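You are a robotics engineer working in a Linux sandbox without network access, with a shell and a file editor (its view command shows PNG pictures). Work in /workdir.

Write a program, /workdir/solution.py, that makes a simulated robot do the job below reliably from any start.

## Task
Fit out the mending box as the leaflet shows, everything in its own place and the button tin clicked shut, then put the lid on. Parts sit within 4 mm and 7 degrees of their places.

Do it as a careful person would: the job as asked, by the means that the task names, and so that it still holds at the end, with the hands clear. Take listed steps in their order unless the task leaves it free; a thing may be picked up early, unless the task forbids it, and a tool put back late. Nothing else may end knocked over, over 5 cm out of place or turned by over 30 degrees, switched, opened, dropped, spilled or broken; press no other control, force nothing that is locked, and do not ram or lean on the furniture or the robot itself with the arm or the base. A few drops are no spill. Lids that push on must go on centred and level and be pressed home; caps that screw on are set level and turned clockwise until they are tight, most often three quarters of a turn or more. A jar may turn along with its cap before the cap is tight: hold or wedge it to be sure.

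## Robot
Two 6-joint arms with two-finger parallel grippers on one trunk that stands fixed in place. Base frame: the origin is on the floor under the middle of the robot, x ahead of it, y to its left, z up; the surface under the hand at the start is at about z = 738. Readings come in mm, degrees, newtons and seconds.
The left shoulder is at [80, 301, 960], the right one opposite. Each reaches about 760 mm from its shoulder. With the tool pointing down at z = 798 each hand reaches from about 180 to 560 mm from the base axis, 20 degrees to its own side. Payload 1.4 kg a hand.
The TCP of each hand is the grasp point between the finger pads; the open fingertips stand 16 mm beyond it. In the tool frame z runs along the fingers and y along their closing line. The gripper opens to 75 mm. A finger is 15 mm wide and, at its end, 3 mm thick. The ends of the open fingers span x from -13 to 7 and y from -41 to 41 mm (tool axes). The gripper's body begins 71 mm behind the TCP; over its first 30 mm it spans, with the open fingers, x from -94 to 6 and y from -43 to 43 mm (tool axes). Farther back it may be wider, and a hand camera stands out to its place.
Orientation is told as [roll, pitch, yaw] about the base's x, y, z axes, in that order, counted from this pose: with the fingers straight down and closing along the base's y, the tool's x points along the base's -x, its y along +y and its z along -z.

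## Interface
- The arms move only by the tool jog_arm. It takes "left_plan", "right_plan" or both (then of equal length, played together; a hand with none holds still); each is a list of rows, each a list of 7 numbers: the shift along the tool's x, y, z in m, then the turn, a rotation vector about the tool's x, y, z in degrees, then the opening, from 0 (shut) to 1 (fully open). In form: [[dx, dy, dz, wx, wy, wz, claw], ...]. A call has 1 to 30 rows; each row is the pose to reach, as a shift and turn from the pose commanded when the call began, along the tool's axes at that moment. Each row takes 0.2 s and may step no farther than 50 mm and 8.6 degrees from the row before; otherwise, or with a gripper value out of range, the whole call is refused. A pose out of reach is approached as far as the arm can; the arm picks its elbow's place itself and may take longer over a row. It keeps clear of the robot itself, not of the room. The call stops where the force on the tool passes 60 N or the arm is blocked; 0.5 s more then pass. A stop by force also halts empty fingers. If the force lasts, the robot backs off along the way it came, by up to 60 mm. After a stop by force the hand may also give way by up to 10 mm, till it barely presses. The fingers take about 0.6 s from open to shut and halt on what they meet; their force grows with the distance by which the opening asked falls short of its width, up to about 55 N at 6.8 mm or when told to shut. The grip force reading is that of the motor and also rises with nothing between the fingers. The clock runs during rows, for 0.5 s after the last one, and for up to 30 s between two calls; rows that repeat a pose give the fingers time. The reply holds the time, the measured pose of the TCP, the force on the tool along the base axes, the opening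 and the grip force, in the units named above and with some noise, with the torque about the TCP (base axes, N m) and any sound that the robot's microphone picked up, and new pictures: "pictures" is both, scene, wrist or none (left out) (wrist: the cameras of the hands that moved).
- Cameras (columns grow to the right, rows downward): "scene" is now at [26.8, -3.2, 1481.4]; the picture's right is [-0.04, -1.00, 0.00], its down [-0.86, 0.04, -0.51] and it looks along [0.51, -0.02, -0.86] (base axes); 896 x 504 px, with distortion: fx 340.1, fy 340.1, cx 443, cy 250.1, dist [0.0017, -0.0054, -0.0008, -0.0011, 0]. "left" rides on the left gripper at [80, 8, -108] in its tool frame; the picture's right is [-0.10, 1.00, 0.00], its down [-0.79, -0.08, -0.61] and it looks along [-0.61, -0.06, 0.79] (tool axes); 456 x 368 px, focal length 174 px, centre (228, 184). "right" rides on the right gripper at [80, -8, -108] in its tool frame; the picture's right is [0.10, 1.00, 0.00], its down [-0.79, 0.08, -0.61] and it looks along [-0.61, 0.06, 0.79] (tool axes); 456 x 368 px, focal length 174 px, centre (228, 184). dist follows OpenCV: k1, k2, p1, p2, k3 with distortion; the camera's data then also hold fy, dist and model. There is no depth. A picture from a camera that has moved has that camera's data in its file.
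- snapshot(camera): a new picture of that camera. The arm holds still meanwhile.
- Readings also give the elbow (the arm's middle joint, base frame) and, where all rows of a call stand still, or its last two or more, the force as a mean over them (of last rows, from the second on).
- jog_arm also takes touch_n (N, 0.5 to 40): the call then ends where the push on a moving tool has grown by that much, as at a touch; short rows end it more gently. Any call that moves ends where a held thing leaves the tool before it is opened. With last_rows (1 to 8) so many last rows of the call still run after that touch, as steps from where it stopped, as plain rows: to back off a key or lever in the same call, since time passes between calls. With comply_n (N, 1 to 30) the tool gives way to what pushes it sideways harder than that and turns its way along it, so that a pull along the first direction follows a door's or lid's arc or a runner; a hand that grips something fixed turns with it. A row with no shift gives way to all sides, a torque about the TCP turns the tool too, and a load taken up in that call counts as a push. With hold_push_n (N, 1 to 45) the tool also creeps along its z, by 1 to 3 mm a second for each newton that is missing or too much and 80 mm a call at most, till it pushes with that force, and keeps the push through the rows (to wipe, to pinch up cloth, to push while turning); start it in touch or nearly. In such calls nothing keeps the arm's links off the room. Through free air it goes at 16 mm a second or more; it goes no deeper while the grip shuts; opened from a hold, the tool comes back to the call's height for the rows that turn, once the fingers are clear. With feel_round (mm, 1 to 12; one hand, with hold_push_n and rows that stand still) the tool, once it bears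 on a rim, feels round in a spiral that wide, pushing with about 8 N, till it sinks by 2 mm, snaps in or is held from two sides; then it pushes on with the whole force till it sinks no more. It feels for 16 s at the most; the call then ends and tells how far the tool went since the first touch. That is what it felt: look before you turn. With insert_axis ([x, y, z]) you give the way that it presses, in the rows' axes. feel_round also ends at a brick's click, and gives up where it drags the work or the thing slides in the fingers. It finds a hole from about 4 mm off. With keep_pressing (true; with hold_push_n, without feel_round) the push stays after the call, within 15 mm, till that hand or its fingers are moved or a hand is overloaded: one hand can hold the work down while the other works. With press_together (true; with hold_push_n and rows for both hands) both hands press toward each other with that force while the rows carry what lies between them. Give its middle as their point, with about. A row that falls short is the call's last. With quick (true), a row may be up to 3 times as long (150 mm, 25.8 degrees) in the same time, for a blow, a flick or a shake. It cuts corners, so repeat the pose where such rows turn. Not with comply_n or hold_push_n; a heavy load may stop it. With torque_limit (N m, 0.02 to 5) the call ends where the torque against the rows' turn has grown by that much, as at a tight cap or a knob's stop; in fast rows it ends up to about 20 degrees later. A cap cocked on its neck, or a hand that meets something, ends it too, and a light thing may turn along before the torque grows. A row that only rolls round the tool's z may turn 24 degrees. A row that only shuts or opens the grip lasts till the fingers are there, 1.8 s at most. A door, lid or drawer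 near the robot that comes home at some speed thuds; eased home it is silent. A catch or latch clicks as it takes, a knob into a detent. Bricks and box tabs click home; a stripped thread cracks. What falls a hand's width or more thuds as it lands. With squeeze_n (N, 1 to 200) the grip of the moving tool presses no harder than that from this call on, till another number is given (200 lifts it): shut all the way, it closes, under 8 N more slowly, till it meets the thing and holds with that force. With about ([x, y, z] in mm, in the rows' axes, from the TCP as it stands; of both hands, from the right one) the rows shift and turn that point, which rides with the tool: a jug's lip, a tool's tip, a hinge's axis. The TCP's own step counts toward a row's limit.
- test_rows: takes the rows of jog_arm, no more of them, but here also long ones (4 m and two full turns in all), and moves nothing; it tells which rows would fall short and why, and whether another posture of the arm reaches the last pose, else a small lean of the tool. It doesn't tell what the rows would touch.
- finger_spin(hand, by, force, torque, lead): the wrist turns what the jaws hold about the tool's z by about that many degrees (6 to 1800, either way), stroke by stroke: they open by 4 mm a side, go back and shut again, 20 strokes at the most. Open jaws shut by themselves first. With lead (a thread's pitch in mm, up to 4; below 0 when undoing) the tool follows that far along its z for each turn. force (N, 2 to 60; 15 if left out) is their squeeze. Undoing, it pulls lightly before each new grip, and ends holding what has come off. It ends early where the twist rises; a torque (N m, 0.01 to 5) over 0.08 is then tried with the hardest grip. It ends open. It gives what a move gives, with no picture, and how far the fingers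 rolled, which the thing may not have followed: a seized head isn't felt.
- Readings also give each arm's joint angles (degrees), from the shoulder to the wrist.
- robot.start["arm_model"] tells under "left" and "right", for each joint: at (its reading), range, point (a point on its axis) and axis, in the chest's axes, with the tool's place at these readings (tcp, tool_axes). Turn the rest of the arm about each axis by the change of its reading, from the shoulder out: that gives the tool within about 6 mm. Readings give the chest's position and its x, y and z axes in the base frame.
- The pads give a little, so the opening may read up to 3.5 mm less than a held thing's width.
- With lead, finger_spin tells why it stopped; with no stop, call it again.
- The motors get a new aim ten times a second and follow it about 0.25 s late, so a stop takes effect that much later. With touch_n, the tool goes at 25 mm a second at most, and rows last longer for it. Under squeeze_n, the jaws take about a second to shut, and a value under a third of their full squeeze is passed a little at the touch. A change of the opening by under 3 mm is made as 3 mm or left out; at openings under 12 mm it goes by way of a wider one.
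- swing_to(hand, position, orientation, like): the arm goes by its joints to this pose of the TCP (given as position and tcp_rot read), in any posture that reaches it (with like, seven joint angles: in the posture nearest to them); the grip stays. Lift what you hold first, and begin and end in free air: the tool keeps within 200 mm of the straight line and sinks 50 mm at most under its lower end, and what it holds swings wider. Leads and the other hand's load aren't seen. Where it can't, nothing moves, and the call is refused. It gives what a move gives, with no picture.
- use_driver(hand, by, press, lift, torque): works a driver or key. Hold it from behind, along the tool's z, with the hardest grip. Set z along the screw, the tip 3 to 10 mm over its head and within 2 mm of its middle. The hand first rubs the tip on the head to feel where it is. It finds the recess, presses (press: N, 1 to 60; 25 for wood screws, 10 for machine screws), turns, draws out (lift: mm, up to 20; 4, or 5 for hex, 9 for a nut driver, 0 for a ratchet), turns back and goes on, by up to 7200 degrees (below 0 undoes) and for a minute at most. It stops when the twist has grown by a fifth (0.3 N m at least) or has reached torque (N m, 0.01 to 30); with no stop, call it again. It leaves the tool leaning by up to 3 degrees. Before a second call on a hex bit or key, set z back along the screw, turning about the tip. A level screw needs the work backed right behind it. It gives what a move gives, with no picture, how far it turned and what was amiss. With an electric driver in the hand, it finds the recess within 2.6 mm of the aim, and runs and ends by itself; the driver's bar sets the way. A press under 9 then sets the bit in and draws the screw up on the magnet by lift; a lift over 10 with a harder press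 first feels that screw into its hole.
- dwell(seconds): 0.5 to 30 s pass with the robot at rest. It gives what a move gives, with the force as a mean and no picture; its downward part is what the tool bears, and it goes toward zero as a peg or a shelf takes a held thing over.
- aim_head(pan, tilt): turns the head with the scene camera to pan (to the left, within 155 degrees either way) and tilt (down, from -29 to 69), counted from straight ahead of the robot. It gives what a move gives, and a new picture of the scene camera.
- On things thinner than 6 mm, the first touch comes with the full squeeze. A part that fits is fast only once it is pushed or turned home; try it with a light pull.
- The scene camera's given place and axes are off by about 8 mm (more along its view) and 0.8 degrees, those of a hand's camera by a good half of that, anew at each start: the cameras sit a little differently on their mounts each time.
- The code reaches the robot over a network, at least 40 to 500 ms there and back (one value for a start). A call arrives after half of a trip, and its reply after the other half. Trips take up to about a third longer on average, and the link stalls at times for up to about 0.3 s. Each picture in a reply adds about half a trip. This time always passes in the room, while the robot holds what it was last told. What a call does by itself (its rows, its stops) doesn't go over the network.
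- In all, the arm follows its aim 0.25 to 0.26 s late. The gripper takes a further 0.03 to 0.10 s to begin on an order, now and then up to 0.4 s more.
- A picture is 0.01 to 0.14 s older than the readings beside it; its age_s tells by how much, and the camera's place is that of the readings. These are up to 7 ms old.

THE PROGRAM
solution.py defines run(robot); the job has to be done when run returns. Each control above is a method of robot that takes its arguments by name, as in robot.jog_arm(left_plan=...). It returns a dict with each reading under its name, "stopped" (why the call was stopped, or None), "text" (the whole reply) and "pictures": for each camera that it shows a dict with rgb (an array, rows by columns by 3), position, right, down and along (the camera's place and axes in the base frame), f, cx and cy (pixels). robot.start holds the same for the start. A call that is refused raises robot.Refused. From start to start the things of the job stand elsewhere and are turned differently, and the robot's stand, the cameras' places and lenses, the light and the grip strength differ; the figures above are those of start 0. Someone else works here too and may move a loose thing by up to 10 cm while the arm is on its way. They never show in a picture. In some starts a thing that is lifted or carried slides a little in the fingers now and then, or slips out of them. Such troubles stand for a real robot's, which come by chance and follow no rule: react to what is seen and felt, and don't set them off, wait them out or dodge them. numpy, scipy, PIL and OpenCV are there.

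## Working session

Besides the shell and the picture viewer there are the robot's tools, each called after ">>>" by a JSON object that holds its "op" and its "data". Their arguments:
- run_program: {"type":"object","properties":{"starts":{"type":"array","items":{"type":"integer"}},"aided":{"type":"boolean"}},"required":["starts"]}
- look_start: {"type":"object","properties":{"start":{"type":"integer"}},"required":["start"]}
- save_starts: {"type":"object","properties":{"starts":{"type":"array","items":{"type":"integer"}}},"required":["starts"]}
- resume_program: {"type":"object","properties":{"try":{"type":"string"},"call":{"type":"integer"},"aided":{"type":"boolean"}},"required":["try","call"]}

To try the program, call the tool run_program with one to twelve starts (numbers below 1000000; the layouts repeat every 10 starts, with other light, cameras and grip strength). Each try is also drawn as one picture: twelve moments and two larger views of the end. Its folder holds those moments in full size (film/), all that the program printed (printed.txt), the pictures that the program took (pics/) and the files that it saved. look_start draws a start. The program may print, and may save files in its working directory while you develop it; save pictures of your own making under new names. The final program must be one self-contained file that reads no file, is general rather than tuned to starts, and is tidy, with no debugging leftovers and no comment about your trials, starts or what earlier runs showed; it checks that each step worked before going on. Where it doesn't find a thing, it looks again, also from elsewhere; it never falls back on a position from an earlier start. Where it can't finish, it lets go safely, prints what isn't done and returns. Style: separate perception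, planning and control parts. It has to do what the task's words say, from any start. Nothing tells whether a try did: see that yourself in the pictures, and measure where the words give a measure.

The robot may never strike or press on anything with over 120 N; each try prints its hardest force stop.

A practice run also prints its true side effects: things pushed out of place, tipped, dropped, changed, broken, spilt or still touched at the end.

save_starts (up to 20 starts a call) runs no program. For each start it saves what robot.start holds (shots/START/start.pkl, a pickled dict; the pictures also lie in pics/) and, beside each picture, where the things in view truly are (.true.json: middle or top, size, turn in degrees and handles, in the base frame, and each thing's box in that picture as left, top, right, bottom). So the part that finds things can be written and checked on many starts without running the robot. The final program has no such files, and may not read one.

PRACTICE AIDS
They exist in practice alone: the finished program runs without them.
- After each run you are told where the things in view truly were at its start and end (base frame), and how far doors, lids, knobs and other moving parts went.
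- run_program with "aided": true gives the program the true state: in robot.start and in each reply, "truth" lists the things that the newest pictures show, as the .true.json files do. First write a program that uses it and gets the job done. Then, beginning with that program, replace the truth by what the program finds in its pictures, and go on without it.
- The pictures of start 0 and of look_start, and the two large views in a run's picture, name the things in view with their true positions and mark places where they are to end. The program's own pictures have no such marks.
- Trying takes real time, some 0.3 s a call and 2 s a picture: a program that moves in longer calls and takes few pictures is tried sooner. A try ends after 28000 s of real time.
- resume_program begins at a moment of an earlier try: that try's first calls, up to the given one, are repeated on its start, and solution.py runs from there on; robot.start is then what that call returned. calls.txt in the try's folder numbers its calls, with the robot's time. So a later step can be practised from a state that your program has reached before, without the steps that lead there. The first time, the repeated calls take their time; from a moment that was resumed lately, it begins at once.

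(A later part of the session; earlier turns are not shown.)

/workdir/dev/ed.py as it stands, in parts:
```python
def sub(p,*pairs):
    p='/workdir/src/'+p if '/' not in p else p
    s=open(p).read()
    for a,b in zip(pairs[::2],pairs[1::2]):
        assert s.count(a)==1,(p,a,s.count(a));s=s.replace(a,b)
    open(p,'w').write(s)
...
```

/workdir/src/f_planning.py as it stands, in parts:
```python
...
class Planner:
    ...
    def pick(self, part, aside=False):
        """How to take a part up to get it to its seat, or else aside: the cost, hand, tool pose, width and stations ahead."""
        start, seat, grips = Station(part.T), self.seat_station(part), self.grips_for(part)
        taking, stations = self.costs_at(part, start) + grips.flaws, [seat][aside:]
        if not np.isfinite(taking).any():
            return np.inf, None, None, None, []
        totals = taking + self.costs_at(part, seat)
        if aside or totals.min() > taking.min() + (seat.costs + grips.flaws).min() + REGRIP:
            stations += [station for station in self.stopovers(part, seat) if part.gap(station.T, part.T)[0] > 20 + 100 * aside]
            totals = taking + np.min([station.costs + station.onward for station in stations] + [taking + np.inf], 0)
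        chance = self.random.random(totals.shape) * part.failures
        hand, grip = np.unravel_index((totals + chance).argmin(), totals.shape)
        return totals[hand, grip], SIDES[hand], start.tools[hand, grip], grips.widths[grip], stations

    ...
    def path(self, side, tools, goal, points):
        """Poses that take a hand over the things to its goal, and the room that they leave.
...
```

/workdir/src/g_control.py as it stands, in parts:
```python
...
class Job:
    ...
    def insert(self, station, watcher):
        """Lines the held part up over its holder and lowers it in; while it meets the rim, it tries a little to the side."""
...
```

```bash
cd /workdir && cat src/e_world.py
```

```text
USUAL_TABLE = 740.0
LONG, LARGE = 80, 150
DOUBTFUL, SURE = 0.09, 0.25
ASKEW = 4.5

# How far a pose may be off, as three shifts and three turns; between the fingers they are along the tool's axes.
LOOSE, SHIFTED, SEATED = (4, 4, 5, 10, 10, 10), (3, 3, 3, 0.3, 0.3, 1), (1.5, 1.5, 2.5, 3, 3, 3)
HELD, SLIPPED, SWIVELLED = (1.5, 1, 1.5, 0.15, 0.15, 0.15), (3, 1, 3, 1, 7, 1), (2, 2, 2, 6, 6, 6)


def resting(thing):
    slide = max(2 * thing.grain, 3.5)
    return slide, slide, 0.9, 0.3, 0.3, min(np.degrees(1.5 * slide / thing.reach), 12)


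def claim(body):
    """How strongly the pictures speak for a match, against one of another thing in its place."""
    return body.certainty * body.reach


def twins(a, b):
    """Whether two different things look the same."""
    return a.name != b.name and a.paint == b.paint and a.reach == b.reach


def best(bodies):
    return max(filter(None, bodies), key=lambda body: body.merit, default=None)


class World:
    """What is known about the things on the table, and how pictures add to it."""

    def __init__(self, start):
        self.start_afresh(start)

    def start_afresh(self, start):
        self.calibration = Calibration(start)
        self.box = Thing("box", box_solids())
        self.table, self.top = USUAL_TABLE, (np.abs(MAP[..., :2] - (480, 50)) < (330, 680)).all(-1)
        self.balance = dict.fromkeys(("scene", *SIDES), 1)
        self.trays, self.furniture, self.steps, self.parts = [], [], [], []

    def fixed(self):
        return [thing for thing in (self.box, PLATFORM, *self.trays, *self.furniture) if thing.T is not None]

    def known(self, but=None):
        return [part for part in self.parts if part.T is not None and (but is None or part.name != but.name)]

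    def large(self):
        return [self.box] + self.trays + [part for part in self.known() if part.reach > LARGE]

    def over_box(self, body):
        return body.T is not None and (np.abs(self.box.inward(body.centre)[:2]) < self.box.corners.max(0)[:2]).all()

    def glazed(self):
        """Whether the lid is over the box; its glass dims and mirrors what is under it."""
        return self.over_box(self.parts[-1])

    def neighbours(self, thing):
        return [part for part in self.known(thing) if part.reach <= LARGE]

    def rivals(self, body):
        """The loose parts that are thought to be in the very room that a body takes up."""
        return [part for part in self.neighbours(body) if not part.seated and max(
            (clearance(a.samples(), [b], 5) < 1.5).mean() for a, b in ((body, part), (part, body))) > 0.3]

    def unsure(self):
        return [part for part in self.parts if part.certainty <= SURE and not part.seated]

    def ground(self, point):
        """The height of what lies under a point."""
        for holder in self.trays + [self.box] * bool(self.parts):
            if (np.abs(holder.inward(point)[:2]) < holder.bounds[0, 1, :2]).all():
                return self.table + holder.bounds[0, 1, 2] * holder.scale
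        return self.table

    def seat(self, part):
        return self.box.T @ part.seat

    def at_seat(self, part):
        """Whether a part's pose is that of its seat, as nearly as it can be seen; under its lid the box may have slid unseen."""
        home = part.at(part.likest(self.seat(part), part.T))
        strays = part.outward(part.corners) - home.outward(part.corners)
        if part.reach > LARGE:
            return np.abs(strays).max() < 20 and -5 < strays[:, 2].min() and strays[:, 2].max() < 4
        return (length((part.centre - home.centre) / (3.5, 3.5, 5)) < 1 and part.gap(part.T, home.T)[1] < 6
                and np.linalg.norm(strays, axis=1).max() < 8)

    def intruder(self, part):
        """A loose part that lies in the seat of this one, or in the way down to it."""
        way = np.vstack([part.at(raised(self.seat(part), height)).samples() for height in (0, part.mouth)])
        return next((body for body in self.known(part) if not body.seated and body.certainty > SURE
                     and clearance(way, [body], 5).min() < 2), None)

    def lookouts(self):
        """Places over which to look for something that is missing, the likeliest first."""
        holders = self.trays[:1] + [self.box]
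        places = [holder.outward(np.multiply(holder.bounds[0, 1], corner)) for holder in holders
                  for corner in ((0.5, 0.5, 0), (-0.5, -0.5, 0), (0.6, -0.6, 0), (-0.6, 0.6, 0))]
        spread = MAP[::55, ::55][(self.top & (REACHES.min(0) < 700) & ~footprints(self.furniture + holders))[::55, ::55]]
        return places + sorted(spread, key=lambda place: length(place - holders[0].centre))

    # ---- views

    def view(self, reply, camera):
        view = View(reply["pictures"][camera], camera, reply)
        view.rgb = view.rgb * self.balance[camera]
        return self.place_camera(view)

    def place_camera(self, view):
        """Gives the view the camera pose and the hands that the readings imply."""
        view.T, view.spotter, view.hands = self.calibration.camera_pose(view), None, []
        for side in SIDES:
            tool = self.calibration.true_tool(side, tool_read(view.reply, side))
            view.hands.append(hand_body(round(view.reply[side + "_grip_width"])).at(tool))
            view.hands += limb_bodies(side, tool) if side != view.camera else []
        return view

    def balance_colours(self, views):
        """Takes the colour cast of one camera from how it sees the lining of the empty box."""
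        floor = self.box.outward(grid((120, 8), (70, 8), (0, 1)) + UP * FLOOR)
        seen = np.vstack([view.sample(view.project(floor)[None])[0][view.sees(floor, [self.box] + view.hands, 0.1)]
                          for view in views]) + 1
        cast = np.median(seen / seen.mean(1, keepdims=True), 0) * np.mean(PAINT["lining"]) / PAINT["lining"]
        self.balance[views[0].camera] = gains = np.float32(cast ** -0.7)
        for view in views:
            view.rgb, view.spotter = view.rgb * gains, None

    def spotter(self, view, thing):
        backdrop = [body for body in self.fixed() + self.known() if body.reach > LARGE and body.name != thing.name] + view.hands
        if view.spotter is None or view.spotter.backdrop != backdrop:
            view.spotter = Spotter(view, backdrop, self.table, self.top)
        return view.spotter

    def in_view(self, part, view):
        """The share of the part that the view shows."""
        return view.sees(part.samples(), self.fixed() + self.known(part) + view.hands, 5).mean()

    # ---- the box as the measuring mark

    def overlooks_box(self, view):
        return view.eye[2] > self.table + 95 and length(view.eye - self.box.centre) < 480 and view.shows(view.project(self.box.centre))

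    def register(self, view, swing=0.0, limit=40, least=0.35):
        """Fits the camera of a view to the box and learns from that; swing is how far its aim may be off."""
        expected = self.place_camera(view).T
        own = view.hands[0 if view.camera == "left" else -1] if view.camera in SIDES else None

        def sight():
            hands = [body.at(view.T @ inverse(expected) @ body.T) if body is own else body for body in view.hands]
            return view, self.box, self.known() + self.trays + hands

        def aim(x):
            view.T = moved(expected, turn=x, about=own.outward((-44, 0, -100)) if own else None)

        def arrange(x):
            view.T = moved(guess, *(x * spreads).reshape(2, 3))

        if swing:
            search(aim, grid(*[(swing, swing / 10)] * 3), sight())
        guess, spreads = view.T, np.repeat((10.0, 3.0) if swing else (4.0, 1.0), 3)
        _, covariance, outlines = fit(arrange, 6, lambda: [sight()], (8, 6, 4, 2) if swing else (5, 2))
        view.agreement = agreement(outlines, 30)
        noise = 0.6 * covariance * np.outer(spreads, spreads) + np.diag(np.repeat((0.05, 0.01), 3)) ** 2
        view.surprise = self.calibration.learn(view, self.box, noise, limit) if view.agreement > least else np.inf
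        self.move_box(self.calibration.box_pose)
        self.place_camera(view)
        view.registered = view.surprise < limit
        return view.registered

    def take_bearing(self, view):
        """Registers a view; if it does not fit, then either the arm is off or the box has moved."""
        if self.glazed():
            self.register(view)
            return True
        covariance = self.calibration.covariance.copy()
        for distance, swing, least in ((0, 0, 0.35), (0.7, 0, 0.35), (3, 2, 0.4), (0, 7, 0.5), (15, 7, 0.5)):
            self.calibration.box_may_have_moved(distance)
            if self.register(view, swing, least=least):
                return True
            self.calibration.arm_may_be_off(view.camera)
        self.calibration.covariance = covariance
        return False

    def move_box(self, T):
        for part in self.known():
            if part.seated:
                part.T = T @ inverse(self.box.T) @ part.T
        self.calibration.state[:4] = [*T[:3, 3], heading(T[:3, 0])]
        self.box.T, self.box.scale, self.table = self.calibration.box_pose, self.calibration.scale, T[2, 3]

    # ---- poses of single things

    def fitted(self, thing, T, views, spreads, axes=np.eye(3)):
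        """The thing in the pose near T at which its edges fall on those in the views, of which the last counts as true."""
        body, views = thing.at(T), [copy.copy(view) for view in views]
        centre, cameras = body.centre, [view.T for view in views]

        def arrange(x):
            body.T = moved(T, *(x[:6] * spreads).reshape(2, 3) @ axes.T, centre)
            for view, camera, shift in zip(views, cameras, x[6:].reshape(-1, 3)):
                view.T = moved(camera, shift * (0.25 if view.registered and views[-1].registered else 1.5))

        scenery = self.fixed() + self.known(thing)
        spans = (7, 5, 3, 2) if thing.reach > LONG else (3, 2) if views[-1].camera == "scene" else (6, 3, 2)
        outlines = fit(arrange, 3 + 3 * len(views), lambda: [(view, body, scenery + view.hands) for view in views], spans)[2]
        body.agreement = agreement(outlines, 4)
        body.support = (body.agreement - 0.3) * sum(map(len, outlines))
        return body

    def rated(self, body, views):
        """Notes on a fitted body how much of the pictures it explains, and how certain that makes it."""
        rivals = self.rivals(body)
        others = [part for part in self.neighbours(body) if part not in rivals]
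        areas = [Patch(self.spotter(view, body), body, body.centre, others, 0).match(body.T)[:2]
                 for view in views if view.shows(view.project(body.centre))]
        explained, in_view = np.sum(areas + [(0, 0)], 0)
        if body.reach > LONG:
            explained = max(explained, in_view * (body.agreement - 0.45))
        body.merit = explained * (body.agreement + 0.15)
        body.certainty = body.merit / (in_view + 0.15 * body.reach ** 2)
        stronger = [part for part in self.neighbours(body) if claim(part) > claim(body) or part.seated]
        if any(twins(body, part) and part.certainty > SURE for part in rivals):
            body.merit = body.certainty = 0.0
        if body.merit > 0 and (set(rivals) & set(stronger) or clearance(body.samples(), self.furniture + stronger, 5).min() < -1):
            body.merit, body.certainty = 0.35 * body.merit, 0.35 * body.certainty
        return body

    def accept(self, part, body):
        """Takes a match for the part, and drops the weaker ones of other parts in its place."""
        for rival in self.rivals(body):
            if claim(rival) < claim(body):
                rival.forget()
        part.T, part.certainty = body.T, body.certainty

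    def rested(self, thing, T, view):
        """The nearest resting pose, at the same place in the view, and how many mm it differs from T."""
        ups = np.array([(rest @ thing.symmetries)[:, 2, :3] for rest in thing.rests]).reshape(-1, 3) @ T[:3, :3].T
        up, centre = ups[ups[:, 2].argmax()], thing.at(T).centre
        T = moved(T, turn=unit(np.cross(up, UP)) * angle_between(up, UP), about=centre)
        drop, ray = self.ground(centre) - thing.at(T).foot, unit(centre - view.eye)
        shift = np.r_[ray[:2] * drop * ray[2] / max(ray[2] ** 2, 0.3), drop]
        return moved(T, shift), np.hypot(drop, np.radians(angle_between(up, UP)) * min(thing.reach, 40))

    def refined(self, thing, T, views):
        """The thing fitted and rated near T: at rest on the ground, unless the pictures show that it leans or lies higher."""
        level, off = self.rested(thing, T, views[-1])
        still = self.rated(self.fitted(thing, level, views, resting(thing)), views)
        if off > ASKEW or len(views) > 1:
            free = self.rated(self.fitted(thing, T if off > ASKEW else still.T, views, LOOSE), views)
            if self.rested(thing, free.T, views[-1])[1] > ASKEW and free.merit > still.merit + (off <= ASKEW) * 0.1 * abs(still.merit):
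                return free
        return still

    def spotted(self, thing, views, area):
        """The best match for the thing within an area of the table, as seen in the last view; None if there is none."""
        spotter, matches = self.spotter(views[-1], thing), []
        others = [part for part in self.neighbours(thing) if part not in self.unsure()]
        ways = thing.ways_to_rest(np.degrees(3 * thing.grain / thing.reach))
        middle = np.mean([thing.at(rest).centre[2] - thing.at(rest).foot for rest in thing.rests])
        for place in spotter.places(thing, self.table + middle + 3, others, area, 5 if thing.reach < LARGE else 8):
            patch = Patch(spotter, thing, place, others, max(0.55 * thing.reach, 12))
            foot = [*place[:2], self.ground(place) if isinstance(thing, Part) else self.table]
            found = sorted((patch.match(thing.standing(way, foot)) for way in ways), key=lambda match: -match[0])
            matches += [match for k, match in enumerate(found[:12]) if all(
                thing.gap(match[2], better[2])[1] > 40 for better in found[:k])]
        bodies, least = [], 0
        for gain, _, T in sorted(matches, key=lambda match: -match[0]):
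            if gain > least and len(bodies) < 5 and (area & round_about([thing.at(T).centre], 15)).any():
                bodies.append(self.refined(thing, T, views))
                least = max(least, gain * (0.45 if bodies[-1].agreement > 0.6 else 0.15))
        return best(bodies)

    def displaced(self, part, view):
        """The best match near a part's pose in one view, whose camera may stand off from where it is thought to be.

        Against a strange backdrop, its edges alone are enough to confirm a part that was known to be there.
        """
        shifts = np.vstack([0 * UP, 7 * ring(6)]) @ view.T[:3, :3].T
        bodies = [self.fitted(part, moved(part.T, shift), [view], SHIFTED) for shift in shifts]
        near = self.rated(max(bodies, key=lambda body: body.support), [view])
        near.certainty = max(near.certainty, min(0.9 * part.certainty, near.agreement - 0.45, 0.75 * SURE))
        far = self.spotted(part, [view], round_about([part.centre], part.reach + 20))
        return far if far and far.certainty > near.certainty else near

    def review(self, part, views):
        """Fits a loose part anew to the views that show it, and forgets its place if it is not there."""
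        shares = [self.in_view(part, view) for view in views]
        views = [view for view, share in zip(views, shares) if share > 0.3]
        if not views:
            return False
        body = self.refined(part, part.T, views)
        if body.certainty < (SURE if body.agreement < 0.65 else DOUBTFUL):
            body = best([body, self.spotted(part, views, round_about([part.centre], part.reach + 20))])
        if body.agreement < 0.6 and len(views) > 1:
            ray = unit(views[-1].eye - body.centre)
            body = best([body] + [self.refined(part, moved(body.T, ray * nearer), views) for nearer in (9, 18, 30)])
        if body.certainty < 0.8 * min(part.certainty, SURE):
            alone = self.displaced(part, views[-1])
            body = alone if alone.certainty > 1.5 * body.certainty else body
        if part.turns == ROUND and not part.reversible and self.rested(part, body.T @ part.flip, views[-1])[1] < ASKEW:
            body = best([body, self.refined(part, body.T @ part.flip, views)])
        if body.certainty > DOUBTFUL:
            self.accept(part, body)
        elif max(shares) > 0.6:
            part.forget()
        return body.certainty > DOUBTFUL

    def review_tray(self, views):
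        """Fits the notions tray to close views, which place its pegs and stands better than the head's."""
        for tray in self.trays[:1]:
            body = self.fitted(tray, tray.T, views, (2.5, 2.5, 0.2, 0.03, 0.03, 0.8))
            tray.T = pose((*body.T[:2, 3], self.table), UP * heading(body.T[:3, 0])) if body.agreement > 0.5 else tray.T

    def search_for(self, parts, views, area=True):
        """Looks for parts in the last view. The strongest match counts first; those that it bears on are then looked for again."""
        def match(part):
            free = grown(self.top, 12 if part.reach < LONG else -20) & ~footprints(self.furniture) & (REACHES.min(0) < 800)
            body = self.spotted(part, views, area & free & ~round_about(part.examined, 22))
            if body and all(length(body.centre - place) > 12 for place in part.examined) and body.certainty > max(part.certainty, DOUBTFUL):
                matches[part] = body

        matches, eye = {}, views[-1].eye
        for part in parts:
            match(part)
        while matches:
            part = max(matches, key=lambda found: claim(matches[found]))
            before = self.known()
            self.accept(part, matches.pop(part))
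            crossed = [found for found, body in matches.items()
                       if length(np.cross(body.centre - eye, unit(part.centre - eye))) < 0.8 * (body.reach + part.reach)]
            for again in crossed + [ousted for ousted in before if ousted.T is None and ousted not in crossed]:
                matches.pop(again, None)
                match(again)

    def notch_side(self, part, views):
        """Above zero if a divider's notch shows where its pose has it, below zero if it shows at the other end."""
        evidence = 0.0
        for view in views:
            face = 2.1 * np.sign(part.inward(view.eye)[1])
            spots = np.array([[[(end * part.notch + x, face, z) for x in np.arange(-8, 8.1)] for z in np.arange(13, 20.1)]
                              for end in (1, -1)])
            points = part.outward(spots.reshape(-1, 3))
            rows = view.sees(points, self.fixed() + self.known(part) + view.hands, 1).reshape(spots.shape[:3]).all((0, 2))
            if rows.sum() > 2:
                strips = np.log(view.sample(view.project(points)[None]).reshape(spots.shape)[:, rows] + 20)
                profile = np.median(strips - strips[:, :, [0, 1, -2, -1]].mean(2, keepdims=True), 1)
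                evidence -= np.diff(np.linalg.norm(profile, axis=-1)[:, 4:-4].max(1))[0]
        return evidence

    def in_hand(self, part, tool, views):
        """The held part fitted to the views, or None if they do not show it between the fingers.

        The smaller the part, the more plainly they have to show it before it counts as having slipped.
        """
        def better(body, starts, spreads, doubt=0.03):
            rival = max((self.fitted(part, T, views, spreads, tool[:3, :3]) for T in starts), key=lambda b: b.agreement)
            return rival if rival.agreement > max(body.agreement, 0.33) + doubt + 3.6 / part.reach else body

        ray = unit(part.centre - views[-1].eye)
        body = self.fitted(part, part.T, views, HELD, tool[:3, :3])
        body = better(body, [moved(part.T, ray * far) for far in (-4, 4)], HELD)
        body = better(body, [body.T], SLIPPED)
        if part.swivels:
            pinch, level = carry(body.T, part.pinches[0][0]), body.T[:3, :3].T
            starts = [moved(body.T, turn=turn, about=pinch) for turn in np.vstack([0 * UP, 9 * ring(6), 20 * ring(10)]) @ level]
            body = max((self.fitted(part, T, views, SWIVELLED, tool[:3, :3]) for T in starts), key=lambda b: b.support)
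        if body.agreement < 0.6:
            slips = [moved(part.T, turn=tool[:3, 1] * angle, about=carry(tool, (0, 0, 8))) for angle in
                     np.array([-1, -0.6, -0.35, -0.15, 0.15, 0.35, 0.6, 1]) * min(2400 / part.reach, 70)]
            slips += [moved(part.T, way * far) for way in (-UP, tool[:3, 0], -tool[:3, 0]) for far in (6, 13)]
            body = better(body, slips, SLIPPED, 0.08)
        return body if body.agreement > 0.35 else None

    def seen_through(self, body, views):
        """The share of the edges that a body in the box would hide and that the views show all the same."""
        shown, scenery = [np.zeros(6)], self.fixed() + self.known(body)
        behind = [self.box] + [part for part in self.neighbours(body) if length(part.centre - body.centre) < body.reach]
        for view, thing in itertools.product(views, behind):
            outline = Outline(view, thing, scenery + view.hands)
            if len(outline):
                outline.match(2)
                sides = view.rays(np.vstack([outline.pixels + 1.5 * side * outline.normals for side in (-1, 1)]))
                points = thing.outward(outline.points)
                covered = (trace([body], view.eye, sides)[0].reshape(2, -1) < np.linalg.norm(points - view.eye, axis=1)).all(0)
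                shown.append(outline.confirmed()[covered])
        return np.concatenate(shown).mean()

    def check_seat(self, part, views):
        """Notes and returns whether the views show the part in its place."""
        seat = self.seat(part)
        home, astray = self.fitted(part, seat, views, SEATED), self.fitted(part, part.T, views, LOOSE)
        body = astray if astray.agreement > home.agreement + 0.12 else home
        shown = body.agreement > max(self.seen_through(body, views) + 0.15, 0.25)
        part.T, part.seated = body.T if shown else part.T, shown and self.at_seat(body)
        return part.seated

    # ---- the table as a whole

    def mapped(self, views, feature, height=0):
        """The cells of the table's map in which any of the views shows a feature."""
        spotters = [self.spotter(view, self.box) for view in views]
        return np.any([spotter.mapped(getattr(spotter, feature), self.table + height) for spotter in spotters], 0)

    def find_top(self, views):
        """Maps the table's top from views of the head's camera."""
        bare, taken = grown(grown(self.mapped(views, "bare"), -9), 9), footprints(self.large())
        values = np.select([taken, bare, self.mapped(views, "vivid"), self.mapped(views, "clear")], [2, 1, 0.1, -0.25], -0.01)
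        self.top = best_rectangle(values, self.box.centre)
        for view in views:
            view.spotter = None

    def find_large(self, thing, views):
        return best(self.spotted(thing, [view], grown(self.top, -60)) for view in views)

    def find_box(self, views):
        box = self.find_large(self.box, views)
        if box is None:
            return False
        self.calibration.box_may_have_moved(30)
        self.move_box(raised(box.T, self.table - box.T[2, 3]))
        return sum(self.register(view, 2, np.inf) for view in views) > 0

    def find_box_again(self, views):
        """Looks whether the box has been moved farther than the hands' cameras can follow."""
        self.calibration.box_may_have_moved(3)
        if not any([self.register(view, 1, least=0.5) for view in views]):
            box = self.find_large(self.box, views)
            if box and box.agreement > 0.35:
                self.calibration.box_may_have_moved(10)
                T = max((box.T, box.T @ spin(180)), key=lambda T: T[:3, 0] @ self.box.T[:3, 0])
                self.move_box(raised(T, self.table - T[2, 3]))
                for view in views:
                    self.register(view, 2)

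    def survey(self, views):
        """Once the box is found, finds the other large things in views of the head's camera."""
        self.steps = leaflet_steps(self.box.scale)
        self.parts, self.trays, self.furniture = sum(self.steps, []), [], []
        lid = self.find_large(self.parts[-1], [self.place_camera(view) for view in views])
        if lid:
            self.parts[-1].T, self.parts[-1].certainty = lid.T, DOUBTFUL
        self.find_notions_tray(views)
        self.find_top(views)
        self.find_plain_tray(views)
        self.find_furniture(views)

    def find_notions_tray(self, views):
        tray = Thing("notions tray", notions_tray_solids(), self.box.scale)
        tray.grain = 8.0
        tray = self.find_large(tray, views)
        if tray is None:
            return
        self.trays = [tray]
        fittings = Thing(tray.name, tray.solids[5:], tray.scale)
        tray.T = max((tray.T, tray.T @ spin(180)), key=lambda T: self.fitted(fittings, T, views, resting(fittings)).agreement)
        tray.T = self.fitted(tray, tray.T, views, resting(tray)).T

    def find_plain_tray(self, views):
        """The other tray is known by having the colour of the first."""
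        alike = self.mapped(views, "like_tray", TRAY_FLOOR) & grown(self.top, -10) & ~grown(footprints(self.trays + [self.box]), 15)
        for cells in pieces(grown(alike, -5), 45)[:1]:
            middle, size, angle = cv2.minAreaRect(np.float32(cells[:, :2]))
            if min(size) > 150:
                self.trays.append(Body("tray", tray_solids(np.add(size, 10) / 2), pose((*middle, self.table), UP * angle)))

    def find_furniture(self, views):
        """What is large and not yet known is the leaflet, if it has no vivid colours, or else the basket or some other heap."""
        hidden = covered(views[0].on_level(views[0].project(body.outward(body.corners)), self.table) for body in self.large())
        bare = grown(grown(self.mapped(views, "bare"), -13), 13)
        unknown = grown(self.top & self.mapped(views, "clear") & ~bare & ~grown(hidden, 6), -20)
        vivid = self.mapped(views, "vivid")
        for cells in pieces(grown(unknown, -30), 30):
            area = grown(grown(covered([cells]), 45) & unknown, 20)
            guesses = [self.leaflet_behind(MAP[area])] if vivid[area].mean() < 0.06 else self.baskets_behind(MAP[area])
            found = best(self.sized(guess, views[::step]) for guess in guesses for step in (1, -1))
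            self.furniture.append(found or Body("heap", heap_solids(corners_of(MAP[area])), pose(UP * self.table)))

    def leaflet_behind(self, cells):
        """A leaflet that would hide these cells: it stands on their longest side that faces the robot."""
        corners = corners_of(cells)
        inward = np.cross(UP, np.roll(corners, -1, 0) - corners)
        T = spin(heading(inward[inward[:, 0].argmax()]))
        xs, ys, _ = (cells @ T[:3, :3]).T
        foot = ys[xs < xs.min() + 25]
        return Body("leaflet", leaflet_solids(), T @ pose((xs.min(), (foot.min() + foot.max()) / 2, self.table)))

    def baskets_behind(self, cells):
        """Baskets that would hide these cells: they stand, one way or the other, in their nearest corner."""
        basket, corners = Body("basket", basket_solids()), cv2.boxPoints(cv2.minAreaRect(np.float32(cells[:, :2])))
        corners = np.c_[np.roll(corners, -np.linalg.norm(corners, axis=1).argmin(), 0), np.full(4, self.table)]
        sides = unit(corners[1::2] - corners[0])
        return [basket.at(pose(corners[0] + basket.corners.max(0)[:2] @ axes, UP * heading(axes[0]))) for axes in (sides, sides[::-1])]

    def sized(self, guess, views):
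        """A large body fitted in place and size from a rough guess, or None if the views do not bear it out."""
        body = guess.at(guess.T)

        def arrange(x):
            body.T, body.scale = T @ pose((8 * x[0], 8 * x[1], 0), (0, lean * x[2], 2 * x[3])), scale + 0.03 * x[4]

        sights, lean = [(view, body, self.fixed() + view.hands) for view in views], 2 * (body.paint == "paper")
        for reach in (8, 5):
            T, scale = body.T, body.scale
            search(arrange, grid((0.6 * reach, 0.75), (reach, 0.75), (0, 1), (reach, 1), (reach / 2, 0.66)), sights[0])
        T, scale = body.T, body.scale
        body.merit = agreement(fit(arrange, 5, lambda: sights, (6, 4, 2))[2], 4)
        return body if abs(body.scale - 1) < 0.25 and body.merit > 0.3 else None
```

```bash
cd /workdir && cp -r src /tmp/src_bak8 && python - <<'E'
import sys; sys.path.insert(0,'dev')
from ed import *
sub('src/f_planning.py',"[seat][aside:]","[] if aside else [seat]")
E
cat dev/ed.py | head -30; cat dev/lg.sh; X="search_for" W=170 dev/lg.sh 030_start14 472 482 j
```

```text
def sub(p,*pairs):
    p='/workdir/src/'+p if '/' not in p else p
    s=open(p).read()
    for a,b in zip(pairs[::2],pairs[1::2]):
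        assert s.count(a)==1,(p,a,s.count(a));s=s.replace(a,b)
    open(p,'w').write(s)
def cut(p,a,b,new):
    "replace from a up to (not incl.) b"
    p='/workdir/src/'+p if '/' not in p else p
    s=open(p).read();assert s.count(a)==1,(a,s.count(a));i=s.index(a);j=s.index(b,i+1) if b else len(s)
    open(p,'w').write(s[:i]+new+s[j:])
#!/bin/bash
# lg.sh run from to [j] : compact log
awk -v a=${2:-0} -v b=${3:-99999} '($1+0>=a && $1+0<=b)' /workdir/runs/$1*/log.txt | grep -vE "${4:+^$}${4:- \. (jog|aim)|viewpoint|> (advance|find|hover|take|bring|insert|check|recover)|register .* surprise [12]?[0-9]\.}" | sed -E 's/ +/ /g; s/\[ /\[/g; s/ \]/\]/g; s/\. / /g; s/\.\]/]/g; s/ \[[0-4]\.[0-9]s\]//; s/^ ?([0-9]+) [0-9]+s/\1/; s/ scale [0-9.]+//; s/(width [0-9]+)\.[0-9]+/\1/' | sed -E "s/own-only \[[^]]*\]//" | grep -vE "${X:-^$}" | cut -c1-${W:-200}
472  jog l 1 {'squeeze_n': 200} [382.2, 198.7, 815.5] F [-0.1, 0.4, 0.6] w 23.9 
473  jog l 8 [383.2, 198.9, 870.0] F [-0.2, -0.2, -0.4] w 23.9 
474  jog lr 1 {'pictures': 'wrist'} [306.0, 61.0, 943.3] F [0.4, 0.5, 1.0] w 75.0 
474 register right agr 0.65 surprise 1.3 box [388.8 183.8 749.1 -79.5]
474 register left agr 0.78 surprise 15.8 box [388.6 183.9 749.1 -79.5]
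474 > check
474 seen_through 0.03 agr 0.64
474 check_seat green needle case True off [-1.5 -0.2 0 -0.8 2 0] [381.4 204.2 792.5] tilt 2 cert 0.46 terr [-1.6 -0.8 0.5]
474 ATTEMPT gold thimble 0 real 1391 cpu 186
474 > advance
474 > find
474 viewpoint left cost 2.2 [243 333 865] tilt 37
475  jog l 24 [247.9, 323.6, 873.3] F [0.4, 0.9, 0.4] w 74.9 
476  jog l 2 [242.0, 331.2, 868.1] F [0.3, 0.5, -0.1] w 74.9 
477  jog l 1 {'pictures': 'wrist'} [242.0, 331.2, 868.1] F [0.5, -0.6, 0.8] w 74.9 
477 review gold thimble True [186.6 345.9 765.1] tilt 94 cert 0.38 terr [-0.4 -0.1 1.1]
477 viewpoint left cost 3.3 [212 344 873] tilt 22
478  jog l 24 [204.4, 331.6, 865.4] F [-0.5, 0.6, -0.2] w 74.9 left hand out of reach, approached as far as the arm can: row 15 (row 15: the arm would meet the robot's bo
478 MISHAP find the arm met something on its way
478 > recover
478 ATTEMPT silver thimble 0 real 1402 cpu 186
478 > advance
478 > find
479  jog l 11 [339.1, 277.7, 979.8] F [-0.7, -0.1, -1.1] w 74.9 
480  jog l 23 [68.0, 595.4, 980.3] F [0.1, -1.2, 0.3] w 74.9 
481  jog r 23 [213.9, -74.9, 976.7] F [-1.0, -1.5, -1.2] w 75.0 
482  jog r 24 [284.2, -449.2, 974.3] F [0.6, 0.2, 0.4] w 75.0 
```

```bash
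cd /workdir && grep -h "out of reach" runs/030_*/log.txt | sed 's/.*w [0-9.]* //' | cut -c1-260 | sort | uniq -c | sort -rn | head; grep -c "out of reach" runs/030_*/log.txt runs/028_*/log.txt; X="search_for|register" W=190 dev/lg.sh 030_start14 531 536 j;  X="search_for|register" W=190 dev/lg.sh 030_start14 570 613 j | head -70
```

```text
      1 (row 3: the arm would meet the robot's body; short by 1.0 mm and 3.0 degrees)
      1 (row 2: the arm would meet the robot's body; short by 3.0 mm and 5.0 degrees)
      1 (row 2: the arm would meet the robot's body; short by 3.0 mm and 3.0 degrees)
      1 (row 24: the arm would meet the robot's body; short by 4.0 mm and 3.0 degrees)
      1 (row 15: the arm would meet the robot's body; short by 3.0 mm and 4.0 degrees)
      1 (row 11: the arm would meet the robot's body; short by 2.0 mm and 4.0 degrees)
runs/030_start10/log.txt:0
runs/030_start12/log.txt:0
runs/030_start14/log.txt:6
runs/030_start15/log.txt:0
runs/030_start16/log.txt:0
runs/030_start17/log.txt:0
runs/030_start18/log.txt:0
runs/030_start19/log.txt:0
runs/030_start21/log.txt:0
runs/030_start23/log.txt:0
runs/028_start10/log.txt:0
runs/028_start11/log.txt:0
runs/028_start12/log.txt:0
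runs/028_start13/log.txt:0
runs/028_start14/log.txt:0
runs/028_start15/log.txt:0
runs/028_start16/log.txt:0
runs/028_start17/log.txt:0
runs/028_start18/log.txt:0
runs/028_start19/log.txt:0
531  jog l 9 [214.1, 353.9, 880.5] F [1.1, 0.0, -0.3] w 74.9 
532  jog l 1 {'pictures': 'wrist'} [213.9, 353.5, 880.3] F [-0.8, -0.7, -0.6] w 74.9 
532 review gold thimble True [185.9 342.5 766.9] tilt 180 cert 0.26 terr [-1.1 -3.5 2.9]
532 viewpoint left cost 3.7 [221 333 875] tilt 30
533  jog l 23 [213.7, 352.1, 879.6] F [0.6, -0.6, -0.1] w 74.9 left hand out of reach, approached as far as the arm can: row 3 (row 3: the arm would meet the robot's body; short by 1.0 mm an
533 MISHAP find the arm met something on its way
533 > recover
533 ATTEMPT gold thimble 2.0 real 1521 cpu 200
533 > advance
533 > find
533 viewpoint left cost 2.0 [242 343 858] tilt 10
534  jog l 13 [213.7, 352.2, 879.6] F [-0.6, 0.2, 0.2] w 74.9 left hand out of reach, approached as far as the arm can: row 2 (row 2: the arm would meet the robot's body; short by 3.0 mm and
534 MISHAP find the arm met something on its way
534 > recover
534 ATTEMPT gold thimble 3.0 real 1522 cpu 201
534 > advance
534 > find
534 viewpoint left cost 2.1 [239 364 873] tilt 34
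535  jog l 8 [234.8, 375.8, 872.3] F [-1.2, -1.2, 0.4] w 74.9 
536  jog l 1 {'pictures': 'wrist'} [234.8, 375.9, 872.3] F [-0.1, 0.0, 0.1] w 74.9 
536 review gold thimble False None
570  jog l 15 [300.5, 444.1, 880.2] F [1.4, -0.4, -0.2] w 74.9 
571  jog l 1 {'pictures': 'wrist'} [300.5, 444.1, 880.1] F [1.1, -0.7, 0.5] w 74.9 
571 review gold thimble True [276.6 430.2 767.2] tilt 180 cert 0.12 terr [89.6 84.2 3.2]
571 viewpoint left cost 3.0 [290 474 880] tilt 35
572  jog l 24 [284.1, 469.1, 870.5] F [1.7, 0.8, 0.0] w 74.9 
573  jog l 4 [283.4, 491.1, 882.7] F [-0.3, 0.6, 0.3] w 74.9 
574  jog l 1 {'pictures': 'wrist'} [283.4, 491.1, 882.7] F [-1.1, -1.0, 0.3] w 74.9 
574 review gold thimble True [269.9 443.4 764.7] tilt 94 cert 0.13 terr [82.9 97.4 0.7]
574 viewpoint left cost 4.2 [248 423 873] tilt 42
575  jog l 20 [243.5, 438.7, 874.4] F [0.2, -0.6, 0.5] w 74.9 
576  jog l 1 {'pictures': 'wrist'} [243.5, 438.7, 874.4] F [-0.3, 0.7, 0.5] w 74.9 
576 review gold thimble True [270.7 443.6 764.7] tilt 94 cert 0.12 terr [83.7 97.6 0.7]
576 review button tin True [352.6 457.6 779.9] tilt 0 cert 0.35 terr [1.6 -0.4 0.9](old)
576 review darning mushroom True [258.7 512.3 790.9] tilt 0 cert 0.54
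576 review tape measure True [204.7 451 781.6] tilt 90 cert 0.52
576 > hover
576 pick gold thimble cost 19.8 left [269 443 773] tilt 3 width 19 stations 71
577  jog l 18 [268.3, 453.4, 816.4] F [0.3, -0.4, 0.5] w 34.9 
578  jog l 1 {'pictures': 'wrist'} [267.6, 453.0, 816.1] F [-0.4, -0.4, 0.6] w 34.9 
578 review gold thimble True [269.2 444 765] tilt 94 cert 0.12 terr [82.2 98 1]
578 > take
579  jog l 2 [265.5, 454.8, 802.1] F [-0.4, -1.0, 0.6] w 34.9 
580  jog l 1 [265.5, 454.3, 797.5] F [-1.2, -0.4, -0.3] w 34.9 
581  jog l 1 [265.5, 454.3, 792.4] F [-0.8, -0.2, 0.7] w 34.9 
582  jog l 1 [265.4, 453.8, 787.2] F [0.4, 0.4, 0.3] w 34.9 
583  jog l 1 [265.7, 454.0, 782.1] F [-0.6, -0.3, -0.1] w 34.9 
584  jog l 1 [265.6, 454.6, 776.8] F [-0.3, 0.4, 0.1] w 34.9 
585  jog l 1 [265.8, 455.4, 772.3] F [-0.6, -0.7, 0.6] w 34.9 
586  jog l 1 [265.5, 456.0, 771.1] F [-0.8, -1.6, 3.9] w 34.9 
586 lower 0.2
587  jog l 1 {'pictures': 'wrist'} [265.6, 455.8, 770.9] F [0.1, -1.1, 5.9] w 34.9 
587 review gold thimble True [268.6 444.1 762.7] tilt 171 cert 0.12 terr [81.6 98.1 -1.3]
588  jog l 3 [265.8, 456.6, 802.4] F [-0.5, -0.6, -1.5] w 34.9 
588 MISHAP take the fingers did not get round it
588 > recover
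588 ATTEMPT gold thimble 4.0 real 1644 cpu 225
588 > advance
588 > find
588 viewpoint left cost 2.2 [296 416 868] tilt 19
589  jog l 7 [296.0, 428.5, 872.1] F [0.2, 0.3, -0.4] w 74.9 
590  jog l 1 {'pictures': 'wrist'} [296.0, 428.5, 872.1] F [0.2, 0.1, 0.9] w 74.9 
590 review gold thimble False None
590 viewpoint left cost 2.3 [422 -43 856] tilt 51
590 viewpoint right cost 2.2 [456 -109 860] tilt 8
591  jog r 7 [456.4, -107.3, 857.9] F [1.1, 0.2, -0.6] w 75.0 
592  jog r 1 {'pictures': 'wrist'} [456.2, -107.3, 858.2] F [1.6, 0.4, 0.0] w 75.0 
593  jog l 9 [292.6, 469.5, 976.9] F [-0.3, -1.1, -0.2] w 74.9 
594  jog l 16 [41.7, 597.4, 981.7] F [0.2, 0.0, -0.2] w 74.9 
595  jog r 11 [334.4, -168.8, 975.6] F [0.8, 0.7, 0.3] w 75.0 
596  jog r 24 [175.0, -558.7, 971.1] F [-0.5, 0.1, 0.3] w 75.0 
597  jog r 4 [96.9, -577.0, 973.3] F [-0.3, 1.3, -0.2] w 75.0 
598  aim 0 {'pan': 30, 'tilt': 56} [41.6, 597.3, 981.7] F [0.3, 0.5, -0.5] w 74.9 
599  aim 0 {'pan': -15, 'tilt': 56} [41.6, 597.3, 981.7] F [0.2, -0.7, 0.0] w 74.9 
599 viewpoint left cost 2.4 [246 373 867] tilt 18
600  jog l 17 [245.7, 382.4, 869.8] F [-0.6, 0.2, 0.1] w 74.9 
601  jog l 1 {'pictures': 'wrist'} [245.9, 382.3, 869.7] F [-0.4, 0.2, -0.2] w 74.9 
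601 review gold thimble True [185.8 345.3 765.3] tilt 94 cert 0.42 terr [-1.2 -0.7 1.3]
601 viewpoint left cost 3.3 [265 314 862] tilt 4
602  jog l 20 [268.1, 315.7, 863.3] F [-0.3, -0.2, 0.1] w 74.9 
603  jog l 1 {'pictures': 'wrist'} [268.1, 316.2, 863.3] F [-0.3, -0.2, 0.0] w 74.9 
603 review gold thimble True [185.8 345.7 765.7] tilt 94 cert 0.41 terr [-1.2 -0.3 1.7]
603 viewpoint left cost 4.7 [252 307 873] tilt 27
604  jog l 11 [252.7, 304.2, 872.9] F [0.2, -0.2, -0.5] w 74.9 
605  jog l 1 {'pictures': 'wrist'} [252.7, 304.2, 872.9] F [0.8, 1.1, 0.6] w 74.9 
605 review gold thimble True [186.3 345.2 765.6] tilt 94 cert 0.39 terr [-0.7 -0.8 1.6]
605 > hover
605 pick gold thimble cost 27.7 left [188 338 775] tilt 38 width 23 stations 71
606  jog l 24 [222.8, 314.5, 865.0] F [0.3, 0.8, 0.3] w 30.9 left hand out of reach, approached as far as the arm can: row 11 (row 11: the arm would meet the robot's body; short by 2.0 mm an
606 MISHAP hover the arm met something on its way
606 > recover
```

```bash
cd /workdir && sed -n 1,400p src/a_geometry.py | awk '/^# ---- the arms|^SHOULDERS|^SIDES/{p=1} p' | head -150; cat dev/rp.py
```

```text
SIDES = ("left", "right")


def unit(v):
    v = np.asarray(v, float)
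    return v / np.maximum(np.linalg.norm(v, axis=-1, keepdims=True), 1e-12)


def length(v):
    return float(np.linalg.norm(v))


def pose(shift=(0, 0, 0), turn=(0, 0, 0)):
    """The pose with this origin, turned by this rotation vector."""
    T = np.eye(4)
    T[:3, :3] = cv2.Rodrigues(np.radians(np.asarray(turn, float)))[0]
    T[:3, 3] = shift
    return T


def spin(angle):
    return pose(turn=(0, 0, angle))


def inverse(T):
    out = np.eye(4)
    out[:3, :3] = T[:3, :3].T
    out[:3, 3] = -T[:3, 3] @ T[:3, :3]
    return out


def carry(T, points):
    return np.asarray(points, float) @ T[:3, :3].T + T[:3, 3]


def carry_all(poses, points):
    """The points as carried by each of an array of poses."""
    return points @ poses[:, :3, :3].transpose(0, 2, 1) + poses[:, None, :3, 3]


def moved(T, shift=(0, 0, 0), turn=(0, 0, 0), about=None):
    """T turned about a point (its own origin by default) and shifted, along the outer axes."""
    about = T[:3, 3] if about is None else np.asarray(about, float)
    M = pose(turn=turn)
    M[:3, 3] = about - M[:3, :3] @ about + shift
    return M @ T


def raised(T, height):
    return moved(T, UP * height)


def difference(A, B):
    """The shift and turn, along the outer axes, that take pose B to pose A."""
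    turn = Rotation.from_matrix(A[:3, :3] @ B[:3, :3].T).as_rotvec(degrees=True)
    return np.r_[A[:3, 3] - B[:3, 3], turn]


def between(A, B, share):
    step = difference(B, A) * share
    return moved(A, step[:3], step[3:])


def heading(v):
    return float(np.degrees(np.arctan2(v[1], v[0])))


def angle_between(a, b):
    return float(np.degrees(np.arccos(np.clip(unit(a) @ unit(b), -1, 1))))


def ring(count):
    angles = np.arange(count) * 2 * np.pi / count
    return np.c_[np.cos(angles), np.sin(angles), np.zeros(count)]


class Hull:
    """A convex solid given by its corners."""

    def __init__(self, corners, paint):
        self.corners, self.paint = np.asarray(corners, float), paint
        self.middle = (self.corners.min(0) + self.corners.max(0)) / 2
        self.reach = np.linalg.norm(self.corners - self.middle, axis=1).max()
        hull = ConvexHull(self.corners)
        planes = hull.equations[np.unique(hull.equations.round(4), axis=0, return_index=True)[1]]
        self.normals, self.offsets = planes[:, :3], planes[:, 3]
        creases = {tuple(sorted(np.delete(face, k))) for i, face in enumerate(hull.simplices) for k in range(3)
                   if hull.equations[i, :3] @ hull.equations[hull.neighbors[i, k], :3] < 0.999}
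        points, tangents = [], []
        for a, b in self.corners[sorted(creases)]:
            count = int(np.clip(length(b - a) / 4.7, 1, 24))
            points.append(a + np.outer((np.arange(count) + 0.5) / count, b - a))
            tangents.append(np.tile(unit(b - a), (count, 1)))
        self.points, self.tangents = np.vstack(points), np.vstack(tangents)

    def edges(self, eye):
        return self.points, self.tangents

    def hit(self, eye, rays):
        """Distance along each ray to the surface (inf for a miss) and the normal there."""
        slope = self.normals @ rays.T
        t = -(self.normals @ eye + self.offsets)[:, None] / np.where(slope == 0, 1e-12, slope)
        entries = np.where(slope < 0, t, -np.inf)
        entry = entries.max(0)
        inside = (entry > 0) & (entry < np.where(slope >= 0, t, np.inf).min(0))
        return np.where(inside, entry, np.inf), self.normals[entries.argmax(0)]

    def distance(self, points):
        return (points @ self.normals.T + self.offsets).max(-1)


def block(xs, ys, zs, paint):
    return Hull(list(itertools.product(xs, ys, zs)), paint)


class Round:
    """An upright cylinder or cone, with a bore if wanted."""

    def __init__(self, zs, radii, paint, bore=0.0, at=(0, 0)):
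        self.zs, self.radii = np.asarray(zs, float), np.broadcast_to(radii, 2).astype(float)
        self.paint, self.bore, self.foot = paint, bore, np.array([*at, 0.0])
        self.flare = np.diff(self.radii)[0] / np.diff(self.zs)[0]
        self.middle = self.foot + UP * self.zs.mean()
        self.reach = np.hypot(self.radii.max(), np.diff(self.zs)[0] / 2)
        circles = list(zip(self.zs, self.radii)) + [(z, bore) for z in self.zs if bore]
        spokes = [ring(int(np.clip(r * 1.57, 8, 28))) for _, r in circles]
        self.points = np.vstack([self.foot + UP * z + r * s for (z, r), s in zip(circles, spokes)])
        self.corners, self.tangents = self.points, np.cross(UP, np.vstack(spokes))

    def radius(self, z):
        return self.radii[0] + self.flare * (z - self.zs[0])

    def edges(self, eye):
        """Its circles and the two lines of its outline as seen from the eye."""
        eye = eye - self.foot
        grazing = self.radius(eye[2]) / max(np.hypot(*eye[:2]), 1e-6)
        if abs(grazing) >= 1:
            return self.points, self.tangents
        count = int(np.clip(np.diff(self.zs)[0] / 3.7, 1, 10))
        z = self.zs[0] + np.diff(self.zs)[0] * (np.arange(count) + 0.5) / count
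        points, tangents = [self.points], [self.tangents]
        for angle in np.arctan2(eye[1], eye[0]) + np.array([-1, 1]) * np.arccos(grazing):
            spoke = np.array([np.cos(angle), np.sin(angle), 0])
            points.append(self.foot + np.outer(z, UP) + np.outer(self.radius(z), spoke))
            tangents.append(np.tile(unit(UP + self.flare * spoke), (count, 1)))
        return np.vstack(points), np.vstack(tangents)

    def hit(self, eye, rays):
        eye = eye - self.foot
        dx, dy, dz = rays.T
"exec this: replay helpers.  job=replay('006_start5',ck=None,until=N)"
exec(open('/workdir/dev/dv.py').read())
STOP_AT=RESUME=None;MAXBAD=99
exec(compile(open('/workdir/dev/wrap.py').read(),'/workdir/dev/wrap.py','exec'))
D.pics=False;D.log=sys.stdout
def rdir(run): return sorted(glob.glob(f'/workdir/runs/{run}*'),key=len)[0]
@functools.lru_cache(2)
def records(run):
    R={};f=open(rdir(run)+'/rec.pkl','rb')
    try:
        while True: r=pickle.load(f);R[r[0]]=r[1:]
    except Exception: return R
def reply(run,n): return _unpack(records(run)[n][2])
class End(BaseException): pass
class Replay:
    Refused=ValueError
    def __init__(s,run,until): s.run,s.until,s.start=run,until,reply(run,0)
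    def __getattr__(s,name):
        def call(**kw):
            if D.n>=s.until or D.n+1 not in records(s.run): raise End
            n0,k0,o=records(s.run)[D.n+1]
            if n0!=name or set(k0)!=set(kw): LOG('DIVERGED',n0,list(k0),name,list(kw));raise End
            o=_unpack(o);_seen(name,kw,o);return o
        return call
def ckpt(run,n):
    c=max(k for k in (int(os.path.basename(f)[2:-4]) for f in glob.glob(rdir(run)+'/ck*.pkl')) if k<=n)
    job=_load(f'{rdir(run)}/ck{c}.pkl',Replay(run,n));refresh(job);return job
def replay(run,until,fresh=False):
    try:
        if fresh: D.n=0;job=Job(Replay(run,until));job.get_bearings()
        else: job=ckpt(run,until-1)
        job.fit_out()
    except End: pass
    return job
def forward(job,run,upto):
    "advance the calibration through recorded calls without replaying decisions; returns {n:[views]}"
    V={};w=job.world
    for n in range(D.n+1,upto+1):
        o=reply(run,n);D.n=n;job.arms.reply=o
        for t in o.get('truth') or []: D.truth[t['name']]=[u for u in o['truth'] if u['name']==t['name']];D.fresh[t['name']]=n
        for c in SIDES: w.calibration.travelled(c,tool_read(o,c))
        for c in o['pictures']:
            v=w.view(o,c);V.setdefault(n,[]).append(v)
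            if c!='scene' and w.overlooks_box(v): w.register(v)
    return V
```

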